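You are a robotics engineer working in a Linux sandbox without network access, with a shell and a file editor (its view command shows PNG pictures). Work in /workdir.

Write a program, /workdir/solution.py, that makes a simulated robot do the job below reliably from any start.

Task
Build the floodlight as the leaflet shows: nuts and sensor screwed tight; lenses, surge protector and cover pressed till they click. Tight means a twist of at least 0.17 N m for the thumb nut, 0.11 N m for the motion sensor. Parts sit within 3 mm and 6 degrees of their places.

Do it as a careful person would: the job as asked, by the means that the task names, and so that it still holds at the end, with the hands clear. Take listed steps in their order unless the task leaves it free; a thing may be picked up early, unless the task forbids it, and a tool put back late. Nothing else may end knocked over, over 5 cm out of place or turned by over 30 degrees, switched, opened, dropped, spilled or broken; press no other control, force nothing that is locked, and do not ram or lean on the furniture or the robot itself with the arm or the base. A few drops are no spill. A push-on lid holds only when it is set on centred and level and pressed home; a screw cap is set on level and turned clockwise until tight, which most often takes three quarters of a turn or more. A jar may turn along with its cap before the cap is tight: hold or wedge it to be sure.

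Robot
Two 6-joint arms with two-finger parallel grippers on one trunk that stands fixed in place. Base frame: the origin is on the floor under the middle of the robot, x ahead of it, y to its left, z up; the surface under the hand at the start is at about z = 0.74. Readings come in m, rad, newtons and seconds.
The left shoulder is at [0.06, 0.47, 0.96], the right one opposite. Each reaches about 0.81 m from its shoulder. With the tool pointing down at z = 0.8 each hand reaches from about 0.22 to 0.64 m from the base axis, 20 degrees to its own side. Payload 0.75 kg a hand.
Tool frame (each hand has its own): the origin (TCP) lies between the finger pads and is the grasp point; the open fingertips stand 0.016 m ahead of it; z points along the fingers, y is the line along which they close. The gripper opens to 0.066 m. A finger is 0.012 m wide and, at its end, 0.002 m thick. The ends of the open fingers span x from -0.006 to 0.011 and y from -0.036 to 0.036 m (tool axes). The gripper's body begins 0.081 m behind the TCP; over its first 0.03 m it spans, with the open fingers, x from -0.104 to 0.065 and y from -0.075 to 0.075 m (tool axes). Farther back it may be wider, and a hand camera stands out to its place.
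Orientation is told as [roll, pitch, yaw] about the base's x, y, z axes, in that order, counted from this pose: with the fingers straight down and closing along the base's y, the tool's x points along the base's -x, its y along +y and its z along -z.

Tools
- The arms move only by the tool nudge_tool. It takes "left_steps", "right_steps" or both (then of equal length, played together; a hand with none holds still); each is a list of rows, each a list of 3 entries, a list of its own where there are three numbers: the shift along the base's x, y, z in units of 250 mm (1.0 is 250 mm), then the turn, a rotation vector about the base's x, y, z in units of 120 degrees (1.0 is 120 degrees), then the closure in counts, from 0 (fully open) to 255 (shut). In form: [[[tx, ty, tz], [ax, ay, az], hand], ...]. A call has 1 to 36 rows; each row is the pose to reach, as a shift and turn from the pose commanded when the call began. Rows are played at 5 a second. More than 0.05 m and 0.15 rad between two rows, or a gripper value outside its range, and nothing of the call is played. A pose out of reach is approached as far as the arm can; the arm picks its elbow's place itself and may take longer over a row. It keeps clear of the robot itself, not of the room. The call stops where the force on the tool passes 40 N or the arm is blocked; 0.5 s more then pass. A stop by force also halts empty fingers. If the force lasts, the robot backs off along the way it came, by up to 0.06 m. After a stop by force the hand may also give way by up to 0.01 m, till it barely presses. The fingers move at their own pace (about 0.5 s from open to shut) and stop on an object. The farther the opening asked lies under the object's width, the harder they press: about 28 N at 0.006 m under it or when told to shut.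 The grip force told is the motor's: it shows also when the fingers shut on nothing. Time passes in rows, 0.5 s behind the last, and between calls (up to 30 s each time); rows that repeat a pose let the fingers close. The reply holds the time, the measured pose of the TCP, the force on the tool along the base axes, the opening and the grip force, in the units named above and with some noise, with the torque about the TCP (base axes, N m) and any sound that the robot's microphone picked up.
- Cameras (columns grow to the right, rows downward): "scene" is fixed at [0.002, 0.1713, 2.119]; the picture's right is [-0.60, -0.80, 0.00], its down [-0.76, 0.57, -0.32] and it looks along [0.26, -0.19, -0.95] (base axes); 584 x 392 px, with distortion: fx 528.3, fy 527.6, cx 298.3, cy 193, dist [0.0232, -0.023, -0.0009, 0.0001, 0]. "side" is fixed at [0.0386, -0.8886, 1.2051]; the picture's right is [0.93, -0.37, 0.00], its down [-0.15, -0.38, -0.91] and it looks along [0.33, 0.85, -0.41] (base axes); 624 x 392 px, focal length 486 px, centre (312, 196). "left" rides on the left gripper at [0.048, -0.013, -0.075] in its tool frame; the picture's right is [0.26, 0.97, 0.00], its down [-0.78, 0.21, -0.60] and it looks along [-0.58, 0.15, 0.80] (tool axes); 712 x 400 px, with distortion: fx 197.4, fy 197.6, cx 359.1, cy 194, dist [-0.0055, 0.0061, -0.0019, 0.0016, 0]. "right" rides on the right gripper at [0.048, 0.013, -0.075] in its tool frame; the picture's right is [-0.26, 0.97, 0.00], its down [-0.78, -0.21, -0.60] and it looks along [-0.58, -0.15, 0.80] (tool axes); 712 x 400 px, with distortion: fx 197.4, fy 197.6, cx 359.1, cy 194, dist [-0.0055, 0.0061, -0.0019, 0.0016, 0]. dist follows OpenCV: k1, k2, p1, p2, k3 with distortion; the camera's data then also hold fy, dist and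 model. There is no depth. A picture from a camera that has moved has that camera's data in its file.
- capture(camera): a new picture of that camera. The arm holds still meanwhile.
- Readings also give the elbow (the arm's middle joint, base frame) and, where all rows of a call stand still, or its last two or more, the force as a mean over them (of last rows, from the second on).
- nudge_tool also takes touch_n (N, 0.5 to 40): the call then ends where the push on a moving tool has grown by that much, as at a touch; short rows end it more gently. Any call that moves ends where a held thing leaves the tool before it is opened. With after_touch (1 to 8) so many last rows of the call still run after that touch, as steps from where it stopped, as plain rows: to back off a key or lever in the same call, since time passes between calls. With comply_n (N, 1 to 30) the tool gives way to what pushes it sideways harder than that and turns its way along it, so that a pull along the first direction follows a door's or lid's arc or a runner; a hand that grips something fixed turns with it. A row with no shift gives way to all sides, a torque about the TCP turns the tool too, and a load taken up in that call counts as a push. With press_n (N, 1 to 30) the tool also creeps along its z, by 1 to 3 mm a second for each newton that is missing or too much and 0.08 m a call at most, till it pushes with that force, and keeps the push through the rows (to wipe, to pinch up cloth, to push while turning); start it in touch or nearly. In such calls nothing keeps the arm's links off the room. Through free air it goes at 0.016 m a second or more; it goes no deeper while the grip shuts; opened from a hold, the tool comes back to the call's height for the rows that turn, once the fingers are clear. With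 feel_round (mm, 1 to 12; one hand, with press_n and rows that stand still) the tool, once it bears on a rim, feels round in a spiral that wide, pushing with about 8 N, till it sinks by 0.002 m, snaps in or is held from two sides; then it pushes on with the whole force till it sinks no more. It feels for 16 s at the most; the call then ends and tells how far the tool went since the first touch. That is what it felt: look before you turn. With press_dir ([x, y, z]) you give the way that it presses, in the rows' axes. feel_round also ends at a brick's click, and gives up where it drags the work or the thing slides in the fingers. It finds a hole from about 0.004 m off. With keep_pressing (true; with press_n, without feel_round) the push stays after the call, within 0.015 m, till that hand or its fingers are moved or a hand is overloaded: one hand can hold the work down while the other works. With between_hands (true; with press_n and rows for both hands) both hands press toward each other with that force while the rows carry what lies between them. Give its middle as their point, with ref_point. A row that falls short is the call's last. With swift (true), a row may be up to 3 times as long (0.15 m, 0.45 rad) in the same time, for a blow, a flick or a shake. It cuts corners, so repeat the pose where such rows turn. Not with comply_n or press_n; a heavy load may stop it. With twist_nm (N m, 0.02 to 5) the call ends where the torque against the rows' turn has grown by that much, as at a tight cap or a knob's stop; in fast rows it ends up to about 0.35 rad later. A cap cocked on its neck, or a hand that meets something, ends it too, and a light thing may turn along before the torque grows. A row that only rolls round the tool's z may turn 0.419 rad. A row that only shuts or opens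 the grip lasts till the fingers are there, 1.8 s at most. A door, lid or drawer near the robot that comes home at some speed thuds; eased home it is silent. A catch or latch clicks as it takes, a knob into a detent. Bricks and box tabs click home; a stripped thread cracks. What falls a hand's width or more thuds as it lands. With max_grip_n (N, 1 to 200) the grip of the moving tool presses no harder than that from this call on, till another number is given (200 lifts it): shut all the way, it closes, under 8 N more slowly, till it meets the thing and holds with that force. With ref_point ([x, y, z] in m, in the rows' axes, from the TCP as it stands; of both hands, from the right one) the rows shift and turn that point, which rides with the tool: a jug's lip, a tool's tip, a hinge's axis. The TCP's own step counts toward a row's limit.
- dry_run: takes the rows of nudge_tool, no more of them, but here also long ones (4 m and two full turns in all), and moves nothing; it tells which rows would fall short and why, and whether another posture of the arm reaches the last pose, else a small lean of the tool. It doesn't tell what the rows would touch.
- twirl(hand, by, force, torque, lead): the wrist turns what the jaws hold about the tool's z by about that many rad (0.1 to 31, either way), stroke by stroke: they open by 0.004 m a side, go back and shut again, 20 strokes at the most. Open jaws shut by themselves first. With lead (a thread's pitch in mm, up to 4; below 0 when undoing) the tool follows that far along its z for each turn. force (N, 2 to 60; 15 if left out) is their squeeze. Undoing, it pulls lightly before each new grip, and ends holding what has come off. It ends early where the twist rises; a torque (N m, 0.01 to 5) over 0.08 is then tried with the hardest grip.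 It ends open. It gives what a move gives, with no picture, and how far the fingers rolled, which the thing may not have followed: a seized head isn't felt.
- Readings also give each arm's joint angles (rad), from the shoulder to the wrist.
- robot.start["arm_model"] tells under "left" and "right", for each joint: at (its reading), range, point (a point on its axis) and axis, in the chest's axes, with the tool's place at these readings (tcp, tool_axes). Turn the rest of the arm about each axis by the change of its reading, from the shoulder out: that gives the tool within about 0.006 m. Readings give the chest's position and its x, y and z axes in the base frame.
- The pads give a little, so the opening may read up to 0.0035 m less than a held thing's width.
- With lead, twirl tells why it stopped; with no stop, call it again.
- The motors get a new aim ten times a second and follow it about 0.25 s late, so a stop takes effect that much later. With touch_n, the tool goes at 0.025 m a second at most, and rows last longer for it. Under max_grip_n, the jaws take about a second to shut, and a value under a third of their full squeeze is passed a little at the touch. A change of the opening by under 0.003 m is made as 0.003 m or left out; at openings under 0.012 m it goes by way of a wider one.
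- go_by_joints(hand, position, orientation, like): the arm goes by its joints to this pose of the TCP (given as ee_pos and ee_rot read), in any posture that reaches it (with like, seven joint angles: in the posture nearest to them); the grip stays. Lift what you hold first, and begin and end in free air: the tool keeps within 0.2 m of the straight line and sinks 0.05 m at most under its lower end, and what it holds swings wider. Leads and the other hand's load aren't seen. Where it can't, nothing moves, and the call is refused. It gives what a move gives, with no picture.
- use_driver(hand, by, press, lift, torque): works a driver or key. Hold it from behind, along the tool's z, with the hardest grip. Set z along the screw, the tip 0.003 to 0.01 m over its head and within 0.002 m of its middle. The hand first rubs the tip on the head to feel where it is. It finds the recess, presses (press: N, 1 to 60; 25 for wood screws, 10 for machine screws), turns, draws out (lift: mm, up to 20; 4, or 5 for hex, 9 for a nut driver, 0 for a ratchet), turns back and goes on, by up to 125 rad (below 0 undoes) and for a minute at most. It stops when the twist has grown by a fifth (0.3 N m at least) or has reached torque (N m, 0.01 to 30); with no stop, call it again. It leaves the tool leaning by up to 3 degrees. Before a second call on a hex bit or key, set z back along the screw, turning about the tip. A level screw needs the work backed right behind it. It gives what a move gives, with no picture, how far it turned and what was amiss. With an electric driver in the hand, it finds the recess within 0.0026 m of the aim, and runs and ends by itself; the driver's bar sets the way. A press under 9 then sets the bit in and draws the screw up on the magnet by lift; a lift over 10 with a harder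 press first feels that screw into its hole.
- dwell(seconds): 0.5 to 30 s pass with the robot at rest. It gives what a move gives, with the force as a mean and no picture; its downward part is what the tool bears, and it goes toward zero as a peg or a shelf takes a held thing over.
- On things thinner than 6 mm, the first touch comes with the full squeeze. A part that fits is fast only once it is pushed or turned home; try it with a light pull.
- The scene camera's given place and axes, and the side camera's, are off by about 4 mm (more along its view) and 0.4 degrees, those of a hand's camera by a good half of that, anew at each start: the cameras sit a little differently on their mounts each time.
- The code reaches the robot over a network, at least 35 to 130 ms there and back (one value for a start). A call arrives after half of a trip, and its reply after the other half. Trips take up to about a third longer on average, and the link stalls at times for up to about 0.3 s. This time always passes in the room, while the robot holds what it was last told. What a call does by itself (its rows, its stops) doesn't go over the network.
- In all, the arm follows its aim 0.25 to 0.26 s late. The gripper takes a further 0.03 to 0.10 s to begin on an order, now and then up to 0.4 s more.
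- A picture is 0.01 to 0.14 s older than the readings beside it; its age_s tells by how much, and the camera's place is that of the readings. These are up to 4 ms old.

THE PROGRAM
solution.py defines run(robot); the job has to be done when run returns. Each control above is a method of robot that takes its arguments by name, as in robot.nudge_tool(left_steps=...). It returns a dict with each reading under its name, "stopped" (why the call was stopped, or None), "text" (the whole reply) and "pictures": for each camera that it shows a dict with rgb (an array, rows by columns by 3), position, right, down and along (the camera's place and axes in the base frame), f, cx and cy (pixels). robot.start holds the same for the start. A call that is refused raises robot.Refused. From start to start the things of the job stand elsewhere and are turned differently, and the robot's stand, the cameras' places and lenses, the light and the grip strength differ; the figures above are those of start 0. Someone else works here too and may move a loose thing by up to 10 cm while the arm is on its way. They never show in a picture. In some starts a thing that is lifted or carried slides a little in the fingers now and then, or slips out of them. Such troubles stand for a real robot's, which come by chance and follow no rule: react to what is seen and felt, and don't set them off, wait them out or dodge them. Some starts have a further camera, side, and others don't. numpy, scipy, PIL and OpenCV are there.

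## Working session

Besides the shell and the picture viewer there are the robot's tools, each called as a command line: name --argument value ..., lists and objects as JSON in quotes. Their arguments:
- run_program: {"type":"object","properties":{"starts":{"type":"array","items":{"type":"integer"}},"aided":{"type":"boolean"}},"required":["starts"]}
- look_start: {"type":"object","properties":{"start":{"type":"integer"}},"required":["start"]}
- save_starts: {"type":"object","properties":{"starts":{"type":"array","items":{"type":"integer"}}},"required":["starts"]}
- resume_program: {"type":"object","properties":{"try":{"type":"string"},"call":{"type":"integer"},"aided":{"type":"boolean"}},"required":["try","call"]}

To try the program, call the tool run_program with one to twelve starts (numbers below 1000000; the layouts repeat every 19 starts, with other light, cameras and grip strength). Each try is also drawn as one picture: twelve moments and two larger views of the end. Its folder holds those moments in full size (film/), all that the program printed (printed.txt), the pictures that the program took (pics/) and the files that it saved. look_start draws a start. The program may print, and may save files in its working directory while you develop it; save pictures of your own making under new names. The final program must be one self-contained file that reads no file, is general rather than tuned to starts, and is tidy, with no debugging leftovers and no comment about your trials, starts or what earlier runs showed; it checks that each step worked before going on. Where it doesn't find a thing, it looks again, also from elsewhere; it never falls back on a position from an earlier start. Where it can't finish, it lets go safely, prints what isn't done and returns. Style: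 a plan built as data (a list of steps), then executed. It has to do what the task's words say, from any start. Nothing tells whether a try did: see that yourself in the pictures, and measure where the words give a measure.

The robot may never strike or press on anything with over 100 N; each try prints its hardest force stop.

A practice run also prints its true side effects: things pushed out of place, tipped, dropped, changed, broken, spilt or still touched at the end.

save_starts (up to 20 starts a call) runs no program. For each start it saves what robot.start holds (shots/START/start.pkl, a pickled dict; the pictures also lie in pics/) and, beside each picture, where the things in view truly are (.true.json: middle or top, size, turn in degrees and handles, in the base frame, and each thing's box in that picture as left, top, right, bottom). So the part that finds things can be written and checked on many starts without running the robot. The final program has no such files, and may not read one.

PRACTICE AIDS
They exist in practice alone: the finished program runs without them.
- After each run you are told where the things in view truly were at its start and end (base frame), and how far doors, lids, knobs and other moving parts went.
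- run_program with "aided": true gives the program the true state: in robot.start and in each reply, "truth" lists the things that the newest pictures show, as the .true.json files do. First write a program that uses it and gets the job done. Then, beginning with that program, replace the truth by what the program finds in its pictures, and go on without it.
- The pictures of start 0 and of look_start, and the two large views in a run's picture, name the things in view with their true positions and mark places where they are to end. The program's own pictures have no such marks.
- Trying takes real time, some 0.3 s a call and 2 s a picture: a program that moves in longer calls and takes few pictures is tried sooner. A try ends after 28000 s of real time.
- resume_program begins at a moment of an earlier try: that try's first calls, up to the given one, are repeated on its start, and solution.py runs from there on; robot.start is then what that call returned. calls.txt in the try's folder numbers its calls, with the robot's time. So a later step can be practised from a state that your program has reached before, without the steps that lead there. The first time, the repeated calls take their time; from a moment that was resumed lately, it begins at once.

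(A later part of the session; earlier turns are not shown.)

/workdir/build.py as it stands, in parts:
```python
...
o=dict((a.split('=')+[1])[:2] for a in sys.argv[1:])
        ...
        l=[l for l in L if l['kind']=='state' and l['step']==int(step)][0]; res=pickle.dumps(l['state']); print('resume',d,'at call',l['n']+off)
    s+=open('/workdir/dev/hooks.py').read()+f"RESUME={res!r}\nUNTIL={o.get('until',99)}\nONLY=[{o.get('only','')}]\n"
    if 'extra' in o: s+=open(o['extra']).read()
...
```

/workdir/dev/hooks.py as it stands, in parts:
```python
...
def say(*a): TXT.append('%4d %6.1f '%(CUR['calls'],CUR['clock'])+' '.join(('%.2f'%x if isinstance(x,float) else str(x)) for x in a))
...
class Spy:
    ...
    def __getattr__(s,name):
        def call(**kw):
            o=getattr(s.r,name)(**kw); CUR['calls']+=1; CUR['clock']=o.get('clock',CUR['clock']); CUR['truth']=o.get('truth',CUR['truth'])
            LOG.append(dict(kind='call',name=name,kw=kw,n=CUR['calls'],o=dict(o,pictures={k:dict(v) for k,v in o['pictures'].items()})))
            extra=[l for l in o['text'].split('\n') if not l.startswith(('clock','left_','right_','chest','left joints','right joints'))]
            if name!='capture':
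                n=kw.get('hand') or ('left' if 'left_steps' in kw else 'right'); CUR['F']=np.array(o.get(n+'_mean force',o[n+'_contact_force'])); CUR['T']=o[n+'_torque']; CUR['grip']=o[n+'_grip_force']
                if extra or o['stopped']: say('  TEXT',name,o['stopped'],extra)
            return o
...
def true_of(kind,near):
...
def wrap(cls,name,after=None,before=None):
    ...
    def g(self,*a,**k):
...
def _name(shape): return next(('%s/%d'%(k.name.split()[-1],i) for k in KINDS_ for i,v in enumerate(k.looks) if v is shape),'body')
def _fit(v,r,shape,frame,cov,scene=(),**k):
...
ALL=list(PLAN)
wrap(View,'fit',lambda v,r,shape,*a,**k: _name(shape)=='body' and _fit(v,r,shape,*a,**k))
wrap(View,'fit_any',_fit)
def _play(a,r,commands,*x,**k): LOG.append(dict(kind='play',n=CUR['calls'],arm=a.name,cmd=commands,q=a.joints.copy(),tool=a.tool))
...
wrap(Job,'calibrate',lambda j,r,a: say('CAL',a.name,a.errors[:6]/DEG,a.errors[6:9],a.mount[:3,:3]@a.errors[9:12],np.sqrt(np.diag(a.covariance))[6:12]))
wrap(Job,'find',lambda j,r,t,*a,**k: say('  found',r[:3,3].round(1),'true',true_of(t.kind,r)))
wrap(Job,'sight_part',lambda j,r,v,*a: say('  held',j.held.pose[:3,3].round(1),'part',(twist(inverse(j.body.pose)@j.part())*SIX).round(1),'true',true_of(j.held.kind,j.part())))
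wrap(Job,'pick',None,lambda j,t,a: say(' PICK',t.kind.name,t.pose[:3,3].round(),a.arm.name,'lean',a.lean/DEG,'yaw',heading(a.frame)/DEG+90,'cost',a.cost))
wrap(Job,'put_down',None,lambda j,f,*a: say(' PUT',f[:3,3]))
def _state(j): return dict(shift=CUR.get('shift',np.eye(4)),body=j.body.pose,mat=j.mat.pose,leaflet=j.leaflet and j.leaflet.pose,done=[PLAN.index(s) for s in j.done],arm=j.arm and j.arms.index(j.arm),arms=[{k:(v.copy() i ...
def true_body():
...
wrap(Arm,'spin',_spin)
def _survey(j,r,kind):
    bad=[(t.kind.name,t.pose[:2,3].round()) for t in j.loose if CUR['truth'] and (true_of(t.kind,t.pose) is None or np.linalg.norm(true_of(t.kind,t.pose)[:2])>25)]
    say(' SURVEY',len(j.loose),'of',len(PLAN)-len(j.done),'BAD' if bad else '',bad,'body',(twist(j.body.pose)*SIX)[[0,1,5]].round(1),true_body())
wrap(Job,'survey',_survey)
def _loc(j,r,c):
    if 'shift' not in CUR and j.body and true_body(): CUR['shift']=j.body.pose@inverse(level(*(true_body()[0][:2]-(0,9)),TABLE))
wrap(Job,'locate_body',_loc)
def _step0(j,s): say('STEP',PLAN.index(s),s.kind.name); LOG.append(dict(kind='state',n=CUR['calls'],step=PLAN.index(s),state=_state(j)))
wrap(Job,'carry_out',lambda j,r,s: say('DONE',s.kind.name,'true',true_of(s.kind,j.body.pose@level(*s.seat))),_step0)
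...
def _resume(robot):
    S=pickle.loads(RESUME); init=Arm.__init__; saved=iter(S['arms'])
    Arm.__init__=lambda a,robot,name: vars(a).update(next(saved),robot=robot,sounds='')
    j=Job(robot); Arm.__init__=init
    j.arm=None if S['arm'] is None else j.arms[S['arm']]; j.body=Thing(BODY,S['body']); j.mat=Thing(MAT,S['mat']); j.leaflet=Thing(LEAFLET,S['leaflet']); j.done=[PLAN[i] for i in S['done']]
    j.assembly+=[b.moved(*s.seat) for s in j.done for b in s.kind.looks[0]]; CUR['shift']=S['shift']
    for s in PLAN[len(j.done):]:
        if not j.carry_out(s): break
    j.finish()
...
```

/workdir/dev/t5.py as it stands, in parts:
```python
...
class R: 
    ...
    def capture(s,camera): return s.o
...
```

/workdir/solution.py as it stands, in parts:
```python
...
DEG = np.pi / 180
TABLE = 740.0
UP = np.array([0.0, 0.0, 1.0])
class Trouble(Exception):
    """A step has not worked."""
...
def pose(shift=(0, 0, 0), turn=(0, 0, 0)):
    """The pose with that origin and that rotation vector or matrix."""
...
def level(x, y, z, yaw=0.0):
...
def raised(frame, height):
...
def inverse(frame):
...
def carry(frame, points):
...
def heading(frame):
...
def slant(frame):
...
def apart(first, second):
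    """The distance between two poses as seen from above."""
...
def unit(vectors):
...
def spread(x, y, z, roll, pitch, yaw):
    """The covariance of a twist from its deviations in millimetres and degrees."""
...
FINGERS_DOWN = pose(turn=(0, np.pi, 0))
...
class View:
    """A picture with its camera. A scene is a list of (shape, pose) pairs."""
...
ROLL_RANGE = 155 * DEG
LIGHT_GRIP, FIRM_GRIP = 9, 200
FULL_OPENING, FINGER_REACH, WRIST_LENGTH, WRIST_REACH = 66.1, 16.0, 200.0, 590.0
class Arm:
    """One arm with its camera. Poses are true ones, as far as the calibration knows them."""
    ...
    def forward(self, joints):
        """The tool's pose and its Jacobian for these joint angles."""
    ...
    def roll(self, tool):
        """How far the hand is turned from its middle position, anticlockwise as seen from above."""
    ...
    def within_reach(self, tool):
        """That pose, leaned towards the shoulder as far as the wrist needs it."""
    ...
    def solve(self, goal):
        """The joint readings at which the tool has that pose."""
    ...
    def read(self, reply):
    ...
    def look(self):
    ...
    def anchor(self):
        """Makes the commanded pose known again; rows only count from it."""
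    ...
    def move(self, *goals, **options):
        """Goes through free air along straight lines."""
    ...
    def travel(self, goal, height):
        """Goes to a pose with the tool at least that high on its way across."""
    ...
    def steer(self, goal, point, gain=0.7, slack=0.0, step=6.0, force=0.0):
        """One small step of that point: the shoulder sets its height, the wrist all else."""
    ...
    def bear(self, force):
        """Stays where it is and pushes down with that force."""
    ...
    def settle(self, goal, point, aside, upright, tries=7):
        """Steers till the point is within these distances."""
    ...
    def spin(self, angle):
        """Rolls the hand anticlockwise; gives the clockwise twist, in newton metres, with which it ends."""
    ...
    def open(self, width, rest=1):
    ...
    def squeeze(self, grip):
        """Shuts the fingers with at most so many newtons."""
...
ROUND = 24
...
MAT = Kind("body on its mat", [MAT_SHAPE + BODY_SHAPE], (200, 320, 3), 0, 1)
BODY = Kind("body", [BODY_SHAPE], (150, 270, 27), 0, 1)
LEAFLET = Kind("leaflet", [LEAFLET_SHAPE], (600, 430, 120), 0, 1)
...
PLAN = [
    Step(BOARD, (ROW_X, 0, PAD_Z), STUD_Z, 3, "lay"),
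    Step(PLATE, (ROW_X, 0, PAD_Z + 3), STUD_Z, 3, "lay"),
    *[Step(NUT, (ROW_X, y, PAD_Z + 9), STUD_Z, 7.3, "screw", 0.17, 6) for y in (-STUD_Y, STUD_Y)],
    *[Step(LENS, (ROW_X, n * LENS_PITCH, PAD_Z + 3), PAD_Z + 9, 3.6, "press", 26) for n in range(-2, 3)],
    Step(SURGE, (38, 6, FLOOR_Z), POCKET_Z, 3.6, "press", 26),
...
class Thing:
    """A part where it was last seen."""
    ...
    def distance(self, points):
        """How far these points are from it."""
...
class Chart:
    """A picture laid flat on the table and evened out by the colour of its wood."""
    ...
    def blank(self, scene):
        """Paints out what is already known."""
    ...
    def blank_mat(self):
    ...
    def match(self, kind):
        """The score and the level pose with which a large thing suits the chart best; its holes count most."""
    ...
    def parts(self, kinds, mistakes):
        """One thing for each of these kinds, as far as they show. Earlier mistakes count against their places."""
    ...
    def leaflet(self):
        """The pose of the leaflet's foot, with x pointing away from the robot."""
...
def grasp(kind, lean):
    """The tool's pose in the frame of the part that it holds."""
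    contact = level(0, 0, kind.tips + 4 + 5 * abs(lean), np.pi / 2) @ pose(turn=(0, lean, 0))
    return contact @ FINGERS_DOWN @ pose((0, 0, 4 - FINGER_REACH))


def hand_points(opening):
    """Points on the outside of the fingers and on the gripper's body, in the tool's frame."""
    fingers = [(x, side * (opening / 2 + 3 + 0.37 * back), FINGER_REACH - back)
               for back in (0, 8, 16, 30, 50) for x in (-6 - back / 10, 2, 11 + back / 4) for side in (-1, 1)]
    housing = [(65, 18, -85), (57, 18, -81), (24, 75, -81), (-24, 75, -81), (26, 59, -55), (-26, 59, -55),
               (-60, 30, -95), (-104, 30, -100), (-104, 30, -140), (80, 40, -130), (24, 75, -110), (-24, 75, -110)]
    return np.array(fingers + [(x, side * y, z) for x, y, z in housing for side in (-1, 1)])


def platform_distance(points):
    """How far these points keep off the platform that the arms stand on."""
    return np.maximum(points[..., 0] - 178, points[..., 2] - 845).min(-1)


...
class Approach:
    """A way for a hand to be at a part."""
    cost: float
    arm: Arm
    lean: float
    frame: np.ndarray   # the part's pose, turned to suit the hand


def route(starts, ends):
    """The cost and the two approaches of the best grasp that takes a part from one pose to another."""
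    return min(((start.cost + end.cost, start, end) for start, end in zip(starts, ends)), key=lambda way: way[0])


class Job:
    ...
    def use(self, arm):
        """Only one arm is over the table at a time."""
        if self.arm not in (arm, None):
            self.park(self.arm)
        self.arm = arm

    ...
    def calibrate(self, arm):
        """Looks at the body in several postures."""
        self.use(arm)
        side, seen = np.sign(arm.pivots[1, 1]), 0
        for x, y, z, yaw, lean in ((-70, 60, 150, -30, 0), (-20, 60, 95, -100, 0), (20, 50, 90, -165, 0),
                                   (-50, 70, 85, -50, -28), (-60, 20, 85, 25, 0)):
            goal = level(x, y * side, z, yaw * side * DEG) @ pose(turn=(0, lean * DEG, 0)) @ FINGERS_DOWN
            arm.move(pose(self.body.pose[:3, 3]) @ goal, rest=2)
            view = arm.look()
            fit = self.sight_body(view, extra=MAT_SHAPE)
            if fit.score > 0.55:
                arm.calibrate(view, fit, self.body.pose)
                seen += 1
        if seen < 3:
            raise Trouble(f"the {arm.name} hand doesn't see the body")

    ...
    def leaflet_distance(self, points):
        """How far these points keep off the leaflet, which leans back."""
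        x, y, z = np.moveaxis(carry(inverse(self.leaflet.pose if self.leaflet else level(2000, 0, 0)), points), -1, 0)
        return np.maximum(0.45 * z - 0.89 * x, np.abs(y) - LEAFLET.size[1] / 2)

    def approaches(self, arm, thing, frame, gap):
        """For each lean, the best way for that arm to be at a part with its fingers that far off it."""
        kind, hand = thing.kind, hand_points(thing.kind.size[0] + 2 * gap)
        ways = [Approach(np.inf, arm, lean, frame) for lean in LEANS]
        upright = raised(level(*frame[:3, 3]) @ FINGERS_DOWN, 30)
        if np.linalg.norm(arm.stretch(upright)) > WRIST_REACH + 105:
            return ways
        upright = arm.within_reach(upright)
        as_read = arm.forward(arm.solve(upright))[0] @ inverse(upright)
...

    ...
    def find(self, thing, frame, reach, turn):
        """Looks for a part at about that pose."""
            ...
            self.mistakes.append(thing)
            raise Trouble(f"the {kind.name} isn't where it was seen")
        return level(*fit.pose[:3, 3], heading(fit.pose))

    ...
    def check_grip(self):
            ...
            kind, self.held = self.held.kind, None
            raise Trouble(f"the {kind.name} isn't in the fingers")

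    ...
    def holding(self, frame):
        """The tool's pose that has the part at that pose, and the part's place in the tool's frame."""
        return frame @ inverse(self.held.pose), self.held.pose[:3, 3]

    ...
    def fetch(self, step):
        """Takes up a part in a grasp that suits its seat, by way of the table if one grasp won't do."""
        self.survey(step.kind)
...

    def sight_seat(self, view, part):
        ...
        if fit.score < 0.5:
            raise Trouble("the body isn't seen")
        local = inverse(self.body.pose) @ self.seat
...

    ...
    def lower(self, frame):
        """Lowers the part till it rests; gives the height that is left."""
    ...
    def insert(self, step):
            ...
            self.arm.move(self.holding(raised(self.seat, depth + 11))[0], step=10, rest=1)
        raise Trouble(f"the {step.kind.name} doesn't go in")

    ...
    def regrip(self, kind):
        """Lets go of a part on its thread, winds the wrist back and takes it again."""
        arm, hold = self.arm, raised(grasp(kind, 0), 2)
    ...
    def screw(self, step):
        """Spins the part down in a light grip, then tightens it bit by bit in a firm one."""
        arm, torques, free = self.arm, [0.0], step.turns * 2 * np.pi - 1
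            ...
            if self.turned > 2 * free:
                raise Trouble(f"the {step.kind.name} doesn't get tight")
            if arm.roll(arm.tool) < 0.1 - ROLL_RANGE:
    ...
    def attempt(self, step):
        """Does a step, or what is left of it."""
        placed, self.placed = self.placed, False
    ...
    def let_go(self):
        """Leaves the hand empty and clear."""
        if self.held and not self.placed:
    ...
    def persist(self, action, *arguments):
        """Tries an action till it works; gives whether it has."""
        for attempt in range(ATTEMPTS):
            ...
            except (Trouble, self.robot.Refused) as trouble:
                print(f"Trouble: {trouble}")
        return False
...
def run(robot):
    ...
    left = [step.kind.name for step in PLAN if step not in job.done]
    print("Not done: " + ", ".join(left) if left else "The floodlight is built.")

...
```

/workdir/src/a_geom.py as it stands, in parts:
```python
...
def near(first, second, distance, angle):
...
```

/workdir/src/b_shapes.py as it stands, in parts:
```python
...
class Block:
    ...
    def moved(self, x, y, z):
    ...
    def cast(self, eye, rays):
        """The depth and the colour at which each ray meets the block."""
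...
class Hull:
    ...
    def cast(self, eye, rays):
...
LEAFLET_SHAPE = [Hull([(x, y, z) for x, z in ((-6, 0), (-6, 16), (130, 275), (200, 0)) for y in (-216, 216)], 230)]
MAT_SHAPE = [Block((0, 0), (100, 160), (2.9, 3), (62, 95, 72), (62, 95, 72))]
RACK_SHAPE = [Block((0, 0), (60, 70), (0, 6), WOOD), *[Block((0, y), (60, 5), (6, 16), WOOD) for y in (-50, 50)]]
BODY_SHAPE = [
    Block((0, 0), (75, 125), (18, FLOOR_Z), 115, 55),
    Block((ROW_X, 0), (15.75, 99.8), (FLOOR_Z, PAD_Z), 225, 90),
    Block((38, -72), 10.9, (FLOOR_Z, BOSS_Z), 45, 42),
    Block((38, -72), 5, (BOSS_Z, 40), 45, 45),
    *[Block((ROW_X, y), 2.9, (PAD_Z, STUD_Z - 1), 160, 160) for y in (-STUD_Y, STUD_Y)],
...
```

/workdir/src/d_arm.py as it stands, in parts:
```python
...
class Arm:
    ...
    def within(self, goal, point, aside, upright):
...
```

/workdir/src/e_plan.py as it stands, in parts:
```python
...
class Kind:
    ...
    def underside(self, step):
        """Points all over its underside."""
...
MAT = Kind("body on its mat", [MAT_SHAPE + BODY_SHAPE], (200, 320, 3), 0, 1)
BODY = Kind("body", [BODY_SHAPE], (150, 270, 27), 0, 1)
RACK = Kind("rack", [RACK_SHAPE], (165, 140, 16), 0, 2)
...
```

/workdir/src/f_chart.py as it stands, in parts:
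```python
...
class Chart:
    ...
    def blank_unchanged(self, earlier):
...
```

```bash
cd /workdir && sed -i 's/for y in (-50, 50)\]\]/for y in (-55, 55)]]/' src/b_shapes.py && cat > src/g_job.py <<'EOF'
# ------------------------------------------------------------------------------------------- table

class Table:
    """What is known of the things on the table."""

    def __init__(self):
        self.body = self.mat = self.leaflet = self.rack = None
        self.loose = []         # the parts that wait
        self.mistakes = []      # the parts that weren't where they seemed to be
        self.done = []          # the steps that have worked
        self.assembly = list(BODY_SHAPE)

    def missing(self):
        """The kinds of the parts that are neither built in nor found."""
        kinds = [step.kind for step in PLAN if step not in self.done]
        for thing in self.loose:
            kinds.remove(thing.kind)
        return kinds

    def built(self):
        return [Thing(step.kind, self.body.pose @ level(*step.seat)) for step in self.done]

    def obstacles(self, thing):
        return [other for other in (self.body, self.rack, *self.built(), *self.loose) if other not in (thing, None)]

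    def scene(self):
        rack = [(RACK_SHAPE, self.rack.pose)] if self.rack else []
        return [(MAT_SHAPE, self.mat.pose), (self.assembly, self.body.pose), *rack]

    def find_fixtures(self, chart):
        """Finds the leaflet and the body at first, and the body again if it has been moved."""
        foot = None if self.leaflet else chart.leaflet()
        if foot is not None:
            self.leaflet = Thing(LEAFLET, foot)
        doubt = spread(4, 4, 0.1, 0.01, 0.01, 3)
        if self.body and chart.view.fit(self.assembly, self.body.pose, doubt / 9).score > 0.4:
            return
        chart.blank([(LEAFLET_SHAPE, self.leaflet.pose)] if self.leaflet else [])
        kind = replace(BODY, looks=[self.assembly]) if self.body else MAT
        if self.body:
            chart.blank_mat()
        fit = chart.view.fit(kind.looks[0], chart.match(kind)[1], doubt)
        if fit.score > 0.4:
            self.body = Thing(BODY, level(*fit.pose[:2, 3], TABLE, heading(fit.pose)))
            self.mat = self.mat or Thing(MAT, self.body.pose)

    def find_parts(self, chart, least_score, most_mismatch, earlier=None):
        """Adds the missing parts that show on the open table, or wherever an earlier chart differs."""
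        if not (self.body and self.missing()):
            return
        if earlier:
            chart.blank_unchanged(earlier)
        else:
            chart.blank([(self.assembly, self.body.pose)])
            chart.blank_mat()
        chart.blank([(thing.kind.looks[0], thing.pose) for thing in (self.leaflet, *self.loose) if thing])
        things = chart.parts(self.missing(), self.mistakes, least_score, most_mismatch, None if earlier else self.rack)
        racked = [thing.pose for thing in things if thing.kind.rest]
        if racked and not self.rack:
            self.rack = Thing(RACK, level(*np.mean(racked, 0)[:2, 3], TABLE, heading(racked[0])))
        self.loose += [Thing(thing.kind, self.resting(thing, chart.view.pose[:3, 3])) for thing in things]

    def resting(self, thing, eye):
        """The pose, along the line of sight, in which a part rests on what lies under it."""
        frame, sight = thing.pose, eye - thing.pose[:3, 3]
        share, slope = (0.4, 0) if thing.kind.traits else (0.9, 0.35)
        offsets = share * thing.kind.underside(4) @ frame[:3, :3].T
        scene = self.scene() + [(other.kind.looks[0], other.pose) for other in self.loose]
        for _ in range(2):
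            x, y, _ = thing.pose[:3, 3] + sight * (frame[2, 3] - thing.pose[2, 3]) / sight[2]
            heights = np.maximum(1e5 - cast(scene, (x, y, 1e5), unit(offsets - 1e5 * UP))[0], TABLE)
            z, along_x, along_y = linprog([1, 0, 0], -np.c_[np.ones(len(offsets)), offsets[:, :2]], -heights,
                                          bounds=[(TABLE, None), (-slope, slope), (-slope, slope)]).x
            frame = pose((x, y, z), (along_y, -along_x, 0)) @ level(0, 0, 0, heading(thing.pose))
        return frame

    def leaflet_distance(self, points):
        """How far these points keep off the leaflet, which leans back."""
        x, y, z = np.moveaxis(carry(inverse(self.leaflet.pose if self.leaflet else level(2000, 0, 0)), points), -1, 0)
        return np.maximum(0.45 * z - 0.89 * x, np.abs(y) - LEAFLET.size[1] / 2)

    def free_spots(self, thing, arms):
        """Clear places for a part that these arms are likely to reach, the best first."""
        kind = thing.kind
        yaws = (0,) if kind.turns == ROUND else np.arange(4) * np.pi / 2 / kind.turns
        spots = [level(x, y, TABLE, yaw) for x in range(240, 560, 12) for y in range(-420, 421, 12) for yaw in yaws]
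        points = np.array([carry(spot, kind.underside(25)) for spot in spots])
        room = np.min([other.distance(points) for other in self.obstacles(thing)]
                      + [4 * self.mat.distance(points), self.leaflet_distance(points), points[..., 0] - 190], (0, 2))
        far = np.max([np.linalg.norm(points.mean(1)[:, :2] - arm.pivots[1, :2], axis=1) for arm in arms], 0)
        costs = np.maximum(far - 560, 0) + 4 * np.maximum(40 - room, 0) + np.maximum(275 - points[..., 0].mean(1), 0)
        chosen = []
        for index in np.argsort(costs + np.abs(far - 430) / 10):
            if room[index] > 14 and len(chosen) < 10 and not any(near(spots[index], spot, 30, 0.3) for spot in chosen):
                chosen.append(spots[index])
        return chosen


# ------------------------------------------------------------------------------------------ grasps

LEANS = np.array([0, 4, -4, 8, -8, 12, -12, 16, -16, 22, -22, 30, -30]) * DEG
EASY_REACH = 570.0
RELAY_COST = 14
PLATFORM_EDGE, PLATFORM_TOP = 178.0, 845.0


def grasp(kind, lean):
    """The tool's pose in the frame of the part that it holds."""
    contact = level(0, 0, kind.tips + 4 + 5 * abs(lean), np.pi / 2) @ pose(turn=(0, lean, 0))
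    return contact @ FINGERS_DOWN @ pose((0, 0, 4 - FINGER_REACH))


def hand_points(opening):
    """Points on the outside of the fingers and on the gripper's body, in the tool's frame."""
    fingers = [(x, side * (opening / 2 + 3 + 0.37 * back), FINGER_REACH - back)
               for back in (0, 8, 16, 30, 50) for x in (-6 - back / 10, 2, 11 + back / 4) for side in (-1, 1)]
    housing = [(65, 18, -85), (57, 18, -81), (24, 75, -81), (-24, 75, -81), (26, 59, -55), (-26, 59, -55),
               (-60, 30, -95), (-104, 30, -100), (-104, 30, -140), (80, 40, -130), (24, 75, -110), (-24, 75, -110)]
    return np.array(fingers + [(x, side * y, z) for x, y, z in housing for side in (-1, 1)])


def platform_distance(points):
    """How far these points keep off the platform that the arms stand on."""
    return np.maximum(points[..., 0] - PLATFORM_EDGE, points[..., 2] - PLATFORM_TOP).min(-1)


@dataclass
class Approach:
    """A way for a hand to be at a part."""
    cost: float
    arm: Arm
    lean: float
    frame: np.ndarray   # the part's pose, turned to suit the hand


def route(starts, ends):
    """The cost and the two approaches of the best grasp that takes a part from one pose to another."""
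    return min(((start.cost + end.cost, start, end) for start, end in zip(starts, ends)), key=lambda way: way[0])


class Planner:
    """Chooses the arm and the grasp."""

    def __init__(self, table, arms):
        self.table, self.arms = table, arms
        self.variety = 0.0      # how much chance may add to a cost, so that a failed way isn't simply repeated
        self.random = np.random.default_rng(0)

    def approaches(self, arm, thing, frame, gap):
        """For each lean, the best way for that arm to be at a part with its fingers that far off it."""
        kind, hand = thing.kind, hand_points(thing.kind.size[0] + 2 * gap)
        ways = [Approach(np.inf, arm, lean, frame) for lean in LEANS]
        upright = raised(level(*frame[:3, 3]) @ FINGERS_DOWN, 30)
        if not 170 < np.linalg.norm(arm.stretch(upright)) < WRIST_REACH + 105:
            return ways
        upright = arm.within_reach(upright)
        as_read = arm.forward(arm.solve(upright))[0] @ inverse(upright)
        others = [other for other in self.table.obstacles(thing) if other.distance(frame[:3, 3]) > 3]
        frames = [frame @ level(0, 0, 0, 2 * np.pi * n / kind.turns) for n in range(kind.turns)]
        for way in ways:
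            tools = np.array(frames) @ grasp(kind, way.lean)
            points = np.array([carry(tool, hand) for tool in tools])
            room = np.min([other.distance(points) for other in others]
                          + [self.table.leaflet_distance(points) / 2 - 4], (0, 2))
            rolls, slants = np.transpose([(arm.roll(tool), slant(tool @ FINGERS_DOWN)) for tool in tools])
            stretch = np.linalg.norm([arm.stretch(tool) for tool in tools], axis=1)
            blind = (tools @ arm.mount)[:, 0, 3] < PLATFORM_EDGE + 8
            costs = (slants / (5 * DEG) + rolls ** 2 + np.maximum(10 - room, 0) ** 2 / 5 + 30 * blind
                     + 2 * (stretch / WRIST_REACH) ** 6 + np.maximum(stretch - EASY_REACH, 0) / 3
                     + self.variety * self.random.random(len(tools)))
            costs[(stretch > WRIST_REACH + 5) | (np.abs(rolls) > ROLL_RANGE) | (platform_distance(points) < 4)
                  | (platform_distance(carry(as_read, points)) < 7)] = np.inf
            way.cost, way.frame = costs.min(), frames[costs.argmin()]
        return ways

    def ways(self, thing, frame, gap):
        return [way for arm in self.arms for way in self.approaches(arm, thing, frame, gap)]

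    def leg(self, thing, step):
        """The approaches for a part's next move, and whether it ends at the seat or on the table."""
        starts, ends = self.ways(thing, thing.pose, 6), self.ways(thing, self.table.body.pose @ level(*step.seat), 3)
        for way in ends:
            way.cost = way.cost * (3 if step.turns else 1) + 60 * (abs(way.lean) > step.lean)
        cost, start, end = route(starts, ends)
        last = True
        for spot in self.table.free_spots(thing, self.arms) if cost > RELAY_COST else ():
            ways = self.ways(thing, spot, 6)
            first = route(starts, ways)
            total = RELAY_COST + first[1].cost + first[2].cost / 2 + route(ways, ends)[0]
            if total < cost:
                cost, start, end, last = total, *first[1:], False
        if cost > 200:
            self.table.mistakes.append(thing)
            raise Trouble(f"no hand can take the {thing.kind.name} to its seat")
        return start, end, last

    def refuge(self, thing, approach):
        """A pose on the table at which a part that is held like that can be left."""
        ways = [way for spot in self.table.free_spots(thing, [approach.arm])
                for way in self.approaches(approach.arm, thing, spot, 6) if way.lean == approach.lean]
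        return min(ways, key=lambda way: way.cost + apart(way.frame, thing.pose) / 100).frame


# --------------------------------------------------------------------------------------------- job

OVER_PARTS, OVER_BODY = TABLE + 45, TABLE + 74
FINGERTIPS = (0, 0, 12)
PROBES = [(0, 0), (0, 0), (1, 0), (0, 1), (-1, 0), (0, -1)]
PUSHES = (12, 18, 24)
ATTEMPTS = 12


class Job:
    """The skills that build the floodlight."""

    def __init__(self, robot):
        self.robot = robot
        self.arms = [Arm(robot, "left"), Arm(robot, "right")]
        self.table = Table()
        self.planner = Planner(self.table, self.arms)
        self.arm = None         # the arm that is over the table
        self.held = None        # the part in its fingers, with its pose in the tool's frame
        self.step = None        # the step at hand
        self.before = None      # the fixed camera's view as that began
        self.approach = None    # how the hand is to be at the seat, in the body's frame
        self.seat = None        # the seat's pose as last seen, turned to suit the hand
        self.placed = False     # whether the part is on its seat
        self.turned = 0.0       # how far it is screwed on

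    # looking about

    def use(self, arm):
        """Only one arm is over the table at a time."""
        if self.arm not in (arm, None):
            self.park(self.arm)
        self.arm = arm

    def park(self, arm):
        side = np.sign(arm.pivots[1, 1])
        arm.travel(level(300, 600 * side, TABLE + 270, 0.4 * side) @ FINGERS_DOWN, TABLE + 170)

    def overview(self):
        self.use(None)
        view = View(self.robot.capture(camera="scene")["pictures"]["scene"])
        self.table.find_fixtures(Chart(view))
        return view

    def close_ups(self):
        """The table, piece by piece, as the hands see it."""
        for arm in self.arms:
            self.use(arm)
            side, arm.closure = np.sign(arm.pivots[1, 1]), 0
            for x, y in ((280, 400), (500, 400), (500, 120), (280, 120)):
                arm.travel(level(x, y * side, TABLE + 190) @ pose(turn=(0, -0.4, 0)) @ FINGERS_DOWN, TABLE + 170)
                yield Chart(arm.look(), (x + 40, y * side), (170, 200))

    def survey(self, kind):
        """Finds the loose parts, less and less strictly; gives one of that kind, a stray one first."""
        table, view, close_ups = self.table, self.overview(), self.close_ups()
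        table.loose = []
        table.find_parts(Chart(view), 0.76, 2)
        plain = list(table.loose)
        if self.before:
            table.find_parts(Chart(view), 0.4, 40, Chart(self.before))
        table.find_parts(Chart(view), 0.7, 7)
        self.before = self.before or view
        while not any(thing.kind is kind for thing in table.loose):
            chart = next(close_ups, None)
            if chart is None:
                raise Trouble(f"no {kind.name} is found")
            if not table.body:
                table.find_fixtures(chart)
            table.find_parts(chart, 0.7, 7)
        return min((thing for thing in table.loose if thing.kind is kind),
                   key=lambda thing: (thing in plain, thing.pose[1, 3]))

    def sight_body(self, view, parts=(), extra=()):
        """Fits the body, which these parts may hide and which may have slid."""
        frame = self.table.body.pose
        doubt = self.arm.doubt(view, frame)
        guesses = [(frame, doubt + spread(way, way, 1, 0.3, 0.3, way / 3)) for way in (1.5, 6, 14)]
        return view.find([[*self.table.assembly, *extra]], guesses, [(MAT_SHAPE, self.table.mat.pose), *parts])

    def sight_seat(self, view, part):
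        """Sees where the seat is now, with the step's part at about that pose."""
        fit = self.sight_body(view, [(self.step.kind.looks[0], part)])
        if fit.score < 0.5:
            raise Trouble("the body isn't seen")
        self.seat = fit.pose @ self.approach.frame
        self.table.body.pose = level(*fit.pose[:2, 3], TABLE, heading(fit.pose))

    def sight_part(self, view):
        """Sees how the part sits in the fingers; it may have slid or swivelled between them."""
        kind, part, lever = self.held.kind, self.part(), np.eye(6)
        lever[1, 3] = kind.tips + 4
        firm = kind.doubt(0.4, 1.5, 1, 2.5 if kind.turns < ROUND else 0.3, 0.4, 0.5)
        slid = lever @ kind.doubt(0.4, 3.5, 3, 6, 0.5, 0.5) @ lever.T
        fit = view.find(kind.looks, [(part, firm), (part, slid)], self.table.scene())
        self.held.pose = inverse(self.arm.tool) @ fit.pose
        if fit.score < 0.45 or (kind.turns == ROUND and not near(fit.pose, part, 5, 4 * DEG)):
            raise Trouble(f"the {kind.name} sits askew in the fingers")

    def sight(self):
        view = self.arm.look()
        self.sight_seat(view, self.part())
        self.sight_part(view)

    def sight_loose(self, thing, guesses):
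        """Fits a loose part, which must not be taken for one that is built in."""
        kind, table = thing.kind, self.table
        fit = self.arm.look().find(kind.looks, guesses, table.scene())
        if fit.score < 0.55 or any(near(fit.pose, other.pose, 7, np.inf) for other in table.built() if other.kind is kind):
            table.mistakes.append(thing)
            raise Trouble(f"the {kind.name} isn't where it was seen")
        if slant(fit.pose) < 2 * DEG:
            fit.pose = level(*fit.pose[:3, 3], heading(fit.pose))
        return fit

    def calibrate(self, arm):
        """Looks at the body in several postures."""
        self.use(arm)
        side, frame, seen = np.sign(arm.pivots[1, 1]), self.table.body.pose, 0
        for x, y, z, yaw, lean in ((-70, 60, 150, -30, 0), (-20, 60, 95, -100, 0), (20, 50, 90, -165, 0),
                                   (-50, 70, 85, -50, -28), (-60, 20, 85, 25, 0)):
            goal = level(x, y * side, z, yaw * side * DEG) @ pose(turn=(0, lean * DEG, 0)) @ FINGERS_DOWN
            arm.move(pose(frame[:3, 3]) @ goal, rest=2)
            view = arm.look()
            fit = self.sight_body(view, extra=MAT_SHAPE)
            if fit.score > 0.55:
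                arm.calibrate(view, fit, frame)
                seen += 1
        if seen < 3:
            raise Trouble(f"the {arm.name} hand doesn't see the body")

    # handling

    def part(self):
        return self.arm.tool @ self.held.pose

    def holding(self, frame):
        """The tool's pose that has the part at that pose, and the part's place in the tool's frame."""
        return frame @ inverse(self.held.pose), self.held.pose[:3, 3]

    def check_grip(self):
        if not -4 < self.arm.opening - self.held.kind.size[0] < 3:
            kind, self.held = self.held.kind, None
            raise Trouble(f"the {kind.name} isn't in the fingers")

    def visit(self, thing, approach):
        """Takes the open hand over a part and fits it from there."""
        arm, kind, frame = approach.arm, thing.kind, approach.frame
        length, turn = kind.size[1], 20 if kind.traits else 6
        self.use(arm)
        arm.closure = 0
        arm.travel(raised(frame @ grasp(kind, approach.lean) @ pose((length / 8, 0, 0)), 50 + length / 4),
                   OVER_BODY + 25)
        askew = kind.doubt(10, 10, 6, 7, 7, turn)
        return self.sight_loose(thing, [(frame, kind.doubt(9, 9, 1 + length / 70, 0.3, 0.3, turn)), (frame, askew),
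                                        (level(*frame[:3, 3], heading(frame)), 2 * askew)])

    def pick(self, thing, fit, lean):
        """Takes a part that has been fitted from above; for a thin one the fingertips feel for the table."""
        arm, kind, hold = self.arm, thing.kind, grasp(thing.kind, lean)
        width, _, height = kind.size
        arm.closure = int(255 * max(0, 1 - (width + 13) / FULL_OPENING))
        arm.move(raised(fit.pose @ hold, height - kind.tips + 9), step=25, rest=1)
        frame = self.sight_loose(thing, [(fit.pose, 2 * fit.covariance + kind.doubt(1.5, 1.5, 0.7, 0.1, 0.1, 1))]).pose
        flat = kind.rest and frame[2, 3] < TABLE + 7
        goal = raised(frame @ hold, 3.5 - kind.tips if flat else 0)
        arm.move(raised(goal, 4), step=7)
        arm.settle(goal, FINGERTIPS, 0.9, 2)
        if flat:
            arm.lower(raised(goal, -7), FINGERTIPS)
        arm.squeeze(FIRM_GRIP)
        self.table.loose = [other for other in self.table.loose if other is not thing]
        x, _, z = carry(inverse(arm.tool), frame[:3, 3])
        self.held = Thing(kind, pose((x, 0, z), inverse(hold)[:3, :3]))
        self.check_grip()

    def bring(self, frame):
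        """Carries the part gently, and no higher than the things on its way call for."""
        goal, way = self.holding(frame)[0], []
        for tool in self.arm.way(goal, 21):
            x, y, z = carry(tool, self.held.pose[:3, 3])
            clear = self.table.body.distance((x, y, TABLE)) > self.held.kind.size[1] / 2 + 30
            way.append(raised(tool, (OVER_PARTS if clear else OVER_BODY) - z))
        self.arm.move(*way, goal, step=23, rest=1)
        self.check_grip()

    def release(self):
        self.held = None
        self.arm.bear(0)
        self.arm.open(self.arm.opening + 8, rest=2)
        self.arm.move(raised(self.arm.tool, 45), step=12, rest=1)

    def put_down(self, frame):
        self.bring(raised(frame, 14))
        self.arm.lower(*self.holding(raised(frame, -5)))
        thing = Thing(self.held.kind, level(*self.part()[:2, 3], frame[2, 3], heading(frame)))
        self.release()
        return thing

    def fetch(self, step):
        """Takes up a part in a grasp that suits its seat, by way of the table if one grasp won't do."""
        thing = self.survey(step.kind)
        for _ in range(6):
            start, end, last = self.planner.leg(thing, step)
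            fit = self.visit(thing, start)
            if not near(fit.pose, start.frame, 12, np.inf) or abs(slant(fit.pose) - slant(start.frame)) > 6 * DEG:
                thing.pose = fit.pose
                continue
            self.approach, self.seat = replace(end, frame=inverse(self.table.body.pose) @ end.frame), end.frame
            self.arm.clicked, self.turned = False, 0.0
            self.pick(thing, fit, start.lean)
            if last:
                return
            thing = self.put_down(end.frame)
        raise Trouble(f"the {step.kind.name} doesn't get to a place from where it can be built in")

    def retake(self, step):
        """Takes hold again of a part that was left on its seat."""
        self.overview()
        thing = Thing(step.kind, self.table.body.pose @ self.approach.frame)
        self.pick(thing, self.visit(thing, replace(self.approach, frame=thing.pose)), self.approach.lean)
        self.placed = bool(self.turned or self.arm.clicked)
        if self.placed:
            self.sight_seat(self.arm.look(), self.part())
            if apart(self.part(), self.seat) > 4:
                self.placed, self.turned, self.arm.clicked = False, 0.0, False

    # fastening

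    def insert(self, step):
        """Sets the part into its guide; where it only rests on the rim, it is lifted and aimed anew."""
        arm, depth = self.arm, step.entry - step.seat[2]
        self.bring(raised(self.seat, depth + 24))
        self.sight()
        for x, y in PROBES:
            arm.move(self.holding(raised(self.seat, depth + 12))[0], step=7, rest=1)
            self.sight()
            aim = level(x, y, 0) @ self.seat
            arm.settle(*self.holding(raised(aim, depth + 6)), 0.6, 3.5)
            arm.steer(*self.holding(raised(aim, depth)), step=9, force=1)
            if arm.lower(*self.holding(aim)) < step.left:
                return
        raise Trouble(f"the {step.kind.name} doesn't go in")

    def lay(self, step):
        self.placed = True
        self.release()

    def press(self, step):
        """Pushes harder and harder till the part clicks."""
        for force in PUSHES:
            if not self.arm.clicked:
                with contextlib.suppress(Trouble):
                    self.arm.bear(force)
        if self.arm.clicked:
            self.lay(step)
        if not self.arm.clicked:
            raise Trouble(f"the {step.kind.name} hasn't clicked home")

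    def surround(self, kind, height, aside, upright):
        """Brings the open fingers to rest round a part on its thread, that far over their usual place."""
        arm, hold = self.arm, raised(grasp(kind, 0), height)
        goal = level(*self.seat[:3, 3], heading(arm.tool @ inverse(hold))) @ hold
        for _ in range(3):
            arm.settle(goal, FINGERTIPS, aside, upright)
            arm.bear(0)
            if arm.within(goal, FINGERTIPS, aside + 0.7, upright + 0.5):
                return
        raise Trouble(f"the fingers don't get round the {kind.name}")

    def regrip(self, kind):
        """Lets go of a part on its thread, winds the wrist back and takes it again."""
        arm = self.arm
        arm.open(kind.size[0] + 16)
        self.surround(kind, 5.5, 2.5, 3.5)
        arm.spin(ROLL_RANGE - arm.roll(arm.tool))
        self.sight_seat(arm.look(), raised(self.seat, 3))
        self.surround(kind, 2, 1.0, 2.7)
        arm.open(0)
        self.check_grip()

    def screw(self, step):
        """Spins the part down in a light grip, then tightens it bit by bit in a firm one."""
        arm, torques, free = self.arm, [0.0], step.turns * 2 * np.pi - 1
        self.placed = True
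        arm.bear(0)
        while np.mean(torques[-3:]) < step.torque + 0.09 and sum(t > step.torque for t in torques[-12:]) < 9:
            if self.turned > 2 * free:
                raise Trouble(f"the {step.kind.name} doesn't get tight")
            if arm.roll(arm.tool) < 0.1 - ROLL_RANGE:
                self.regrip(step.kind)
            loose = self.turned < free - 0.2
            arm.squeeze(LIGHT_GRIP if loose else FIRM_GRIP)
            angle = free - self.turned if loose else 0.06 if torques[-1] > 0.07 else 0.2
            angle = min(angle, arm.roll(arm.tool) + ROLL_RANGE)
            self.turned += angle
            torque = arm.spin(-angle)
            torques.append(0 if loose else torque - 0.06)
        arm.spin(0.03)
        self.release()

    def inspect(self, step):
        """Looks at the part on its seat; gives its shape. A part that has clicked is known to be home."""
        view, kind = self.arm.look(), step.kind
        self.sight_seat(view, self.seat)
        seat = self.seat @ level(0, 0, 0, -heading(self.approach.frame))
        tilt = 3 if kind.turns < ROUND else 0.3
        fit = view.find(kind.looks, [(seat, kind.doubt(1, 1, 2, tilt, tilt, 1))], self.table.scene())
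        if not (self.arm.clicked or (fit.score > 0.5 and near(fit.pose, seat, 2.7, 3 * DEG))):
            raise Trouble(f"the {kind.name} doesn't sit right")
        return fit.shape

    # the whole

    def attempt(self, step):
        """Does a step, or what is left of it."""
        take, self.placed = self.retake if self.placed else self.fetch, False
        take(step)
        if not self.placed:
            self.insert(step)
        getattr(self, step.fastening)(step)
        self.table.assembly += [solid.moved(*step.seat) for solid in self.inspect(step)]
        self.table.done.append(step)

    def let_go(self):
        """Leaves the hand empty and clear."""
        if self.held and not self.placed and self.arm.opening > 5:
            self.put_down(self.planner.refuge(Thing(self.held.kind, self.part()), self.approach))
        elif self.arm and (self.held or self.arm.tool[2, 3] < OVER_BODY + 25):
            self.release()

    def persist(self, action, *arguments):
        """Tries an action till it works; gives whether it has."""
        for failures in range(ATTEMPTS):
            self.planner.variety = min(2 * failures, 8)
            try:
                if failures:
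                    self.let_go()
                action(*arguments)
                return True
            except (Trouble, self.robot.Refused) as trouble:
                print(f"Trouble: {trouble}")
        return False

    def prepare(self):
        for arm in self.arms:
            arm.anchor()
            self.park(arm)
        self.survey(PLAN[0].kind)
        for arm in self.arms[::-1]:
            self.calibrate(arm)

    def carry_out(self, step):
        self.step, self.before, self.placed = step, None, False
        return self.persist(self.attempt, step)

    def finish(self):
        self.let_go()
        self.use(None)


def run(robot):
    job = Job(robot)
    if job.persist(job.prepare):
        for step in PLAN:
            if not job.carry_out(step):
                break
    job.persist(job.finish)
    left = [step.kind.name for step in PLAN if step not in job.table.done]
    print("Not done: " + ", ".join(left) if left else "The floodlight is built.")
EOF
python3 - <<'EOF'
s=open('/workdir/dev/hooks.py').read()
import re
for a in('body','mat','leaflet','done','loose','assembly'): s=re.sub(r'\bj\.%s\b'%a,'j.table.'+a,s)
s=s.replace("wrap(View,'fit',lambda v,r,shape,*a,**k: _name(shape)=='body' and _fit(v,r,shape,*a,**k))\nwrap(View,'fit_any',_fit)",
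"wrap(View,'fit',lambda v,r,shape,*a,**k: CUR['job'].arm is None and _fit(v,r,shape,*a,**k))\nwrap(View,'find',lambda v,r,looks,g,scene=(): _fit(v,r,None,*g[0],scene))")
s=s.replace("wrap(Job,'find',lambda j,r,t,*a,**k: say('  found',r[:3,3].round(1),'true',true_of(t.kind,r)))","wrap(Job,'sight_loose',lambda j,r,t,*a,**k: say('  found',r.pose[:3,3].round(1),'slant %.0f'%(slant(r.pose)/DEG),'true',true_of(t.kind,r.pose)))")
s=s.replace("wrap(Job,'pick',None,","wrap(Job,'visit',None,")
s=s.replace("def _survey(j,r,kind):\n","def _survey(j,r,kind):\n    _loc(j)\n")
s=s.replace("""def _loc(j,r,c):
    if 'shift' not in CUR and j.table.body and true_body(): CUR['shift']=j.table.body.pose@inverse(level(*(true_body()[0][:2]-(0,9)),TABLE))
wrap(Job,'locate_body',_loc)
""","""def _loc(j):
    t=[t for t in j.robot.start.get('truth',[]) if t['name']=='floodlight body']
    if 'shift' not in CUR and t: CUR['shift']=level(*j.table.body.pose[:3,3])@inverse(level(*(np.array(t[0]['centre'][:2])*1000-(0,9)),TABLE))
wrap(Arm,'lower',lambda a,r,*x: say('  LEFT',float(r)))
""")
s=s.replace("leaflet=j.table.leaflet and","rack=j.table.rack.pose,leaflet=j.table.leaflet and").replace("j.table.leaflet=Thing(LEAFLET,S['leaflet']);","j.table.leaflet=Thing(LEAFLET,S['leaflet']); j.table.rack=Thing(RACK,S['rack']);")
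s=s.replace("not in('robot','sounds')","!='robot'").replace(",sounds='')",")")
s=s.replace("if extra or o['stopped']: say('  TEXT',name,o['stopped'],extra)","extra=[l for l in extra if not l.startswith('stops so far')]\n                if extra: say('  TEXT',name,extra)")
open('/workdir/dev/hooks.py','w').write(s)
EOF
python3 build.py && python3 -m pyflakes solution.py 2>&1 | head; cat > dev/p1.py <<'EOF'
"""plans on saved starts (scene picture after parking from run 024)"""
from lib import *
import time
class R: pass
for d in sorted(glob.glob('/workdir/runs/%s_*'%sys.argv[1])):
    L=pickle.load(open(d+'/log.pkl','rb')); r=R(); r.start=L[0]['o']; j=Job(r); t=j.table
    v=View([l for l in L if l['kind']=='call' and 'scene' in l['o']['pictures']][0]['o']['pictures']['scene']); t0=time.time()
    t.find_fixtures(Chart(v)); t.find_parts(Chart(v),.76,2); out=[d.split('_')[-1],len(t.loose),'%.0fs'%(time.time()-t0),'z',[int(x.pose[2,3]-TABLE) for x in t.loose if x.pose[2,3]>TABLE+.5 or slant(x.pose)>.001]]; t0=time.time()
    for s in PLAN:
        th=min((x for x in t.loose if x.kind is s.kind),key=lambda x:x.pose[1,3]); w=s.kind.name.split()[-1][:3]+':'
        for _ in range(3):
            a,b,last=j.planner.leg(th,s); t.loose=[x for x in t.loose if x is not th]; w+='%s%d(%d,%d)'%(a.arm.name[0],round(a.lean/DEG),a.cost,b.cost)
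            if last: break
            th=Thing(s.kind,b.frame)
        out.append(w); t.done.append(s)
    print(*out,'%.0fs'%(time.time()-t0))
EOF
cd dev && timeout 570 python3 p1.py 024
```

```text
python3.13: No module named pyflakes
start0 13 7s z [15, 15] boa:l0(0,15) pla:l0(0,3) nut:r0(3,2) nut:l-16(4,3)l0(0,2) len:r0(0,1) len:r0(0,1) len:r0(0,2) len:l0(1,1) len:l0(0,1) pro:r-16(3,7) dri:r0(0,1)l0(0,2) cov:r0(1,1)l-4(1,3) sen:r-22(6,4)r0(0,5) 6s
start1 13 6s z [15, 15] boa:l0(0,14) pla:l0(0,1) nut:l-22(5,4)l0(0,4) nut:l0(0,0) len:r-8(1,4) len:r-16(9,5) len:l-16(12,3) len:l-16(4,3) len:l0(0,1) pro:r0(0,1)l0(0,1) dri:r0(0,1)l0(0,1) cov:r0(1,1)l0(0,1) sen:l-8(8,13) 8s
start10 13 7s z [15, 15] boa:l0(1,1)r0(1,13) pla:l0(0,1)r0(1,1) nut:r0(3,0) nut:l-4(2,10) len:r0(0,1) len:r8(2,2) len:r0(0,1) len:r-12(4,3) len:r0(3,1) pro:r0(0,1) dri:r-8(3,3) cov:r0(1,2) sen:r0(0,3) 3s
start11 13 7s z [15, 15] boa:l0(0,14) pla:l0(0,1) nut:l-4(1,7) nut:l0(0,1) len:r-8(1,5) len:l-16(5,3) len:l-8(3,2) len:l0(3,0) len:l-30(10,6)l0(0,1) pro:r0(0,1)l0(1,1) dri:r0(0,1)l0(0,1) cov:r0(1,1)l0(0,1) sen:r0(0,1)l-8(2,24) 6s
start2 13 7s z [15, 15] boa:l0(0,14) pla:l0(0,1) nut:r-4(4,6) nut:l0(1,1) len:r-12(2,4) len:r-16(3,5) len:r-16(4,14) len:l0(0,0) len:l4(1,1) pro:r0(0,1)l0(1,1) dri:r0(2,1)l0(0,1) cov:r-16(10,4)l0(0,1) sen:r0(0,1)l-8(2,23) 7s
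start3 13 8s z [15, 15] boa:l-4(1,19) pla:l-8(1,4) nut:r0(2,2) nut:l0(0,2) len:r0(0,1) len:r0(0,1) len:r0(0,2) len:l0(0,1) len:l0(0,1) pro:r-16(3,8) dri:r0(1,1)l-4(1,4) cov:r0(2,1)l-12(3,4) sen:r-22(5,4)r0(0,6) 6s
start4 13 7s z [15, 15] boa:l0(1,14) pla:l0(0,1) nut:l0(0,5) nut:l0(1,1) len:r-8(1,4) len:l0(1,1) len:l0(0,0) len:l0(4,0) len:l-12(4,3) pro:l0(4,1) dri:r0(0,1)l0(0,1) cov:r0(1,1)l0(0,1) sen:r0(0,1)l-8(2,17) 6s
start5 13 8s z [15, 15] boa:l0(0,14) pla:l0(0,1) nut:r0(0,3) nut:l0(0,1) len:r0(0,1) len:r-4(0,3) len:r-12(2,4) len:l-12(5,3) len:l0(1,1) pro:r0(0,1)l-8(2,3) dri:r0(0,1)l0(0,1) cov:r0(2,1)l0(0,2) sen:r-8(1,12) 5s
start6 13 8s z [15, 15] boa:l22(5,26) pla:l-22(5,8) nut:r0(0,0) nut:r0(3,3) len:r12(2,3) len:r0(4,0) len:r0(0,0) len:r0(1,1) len:l-8(2,3) pro:r0(0,1) dri:r0(1,1) cov:r0(1,1) sen:r0(6,2) 3s
start7 13 8s z [15, 15] boa:l0(3,15) pla:l0(0,3) nut:r0(0,2) nut:l0(0,2) len:r0(0,1) len:r0(1,1) len:r-4(0,2) len:r-12(4,4) len:l4(1,2) pro:r-16(3,10) dri:r0(2,1)l0(0,2) cov:r0(2,1)l-4(1,4) sen:r0(0,8) 4s
start8 13 8s z [15, 15] boa:l-4(1,17) pla:l-4(1,4) nut:r0(8,2) nut:l-16(5,3)l0(0,2) len:r0(0,1) len:r0(0,1) len:r-22(17,4)r0(0,1) len:l0(1,1) len:l0(0,1) pro:r16(3,10) dri:r0(0,1)l-4(1,3) cov:r0(0,1)l-8(2,4) sen:r0(0,5) 7s
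start9 13 8s z [15, 15] boa:l0(0,14) pla:l0(0,1) nut:r-16(5,3)r-4(1,7) nut:l4(0,3) len:r-12(2,4) len:r-16(3,6) len:l0(0,1) len:l-30(12,6)l0(0,0) len:l0(0,1) pro:r0(0,1)l0(1,2) dri:l-22(8,6) cov:r0(0,1)l0(0,1) sen:r0(0,0)l-8(2,32) 8s
```

```bash
cd /workdir && sed -i 's/\[BODY_SHAPE\], (150, 270, 27)/[BODY_SHAPE], (150, 270, 23)/' src/e_plan.py && python3 build.py
```

```text
(no output)
```

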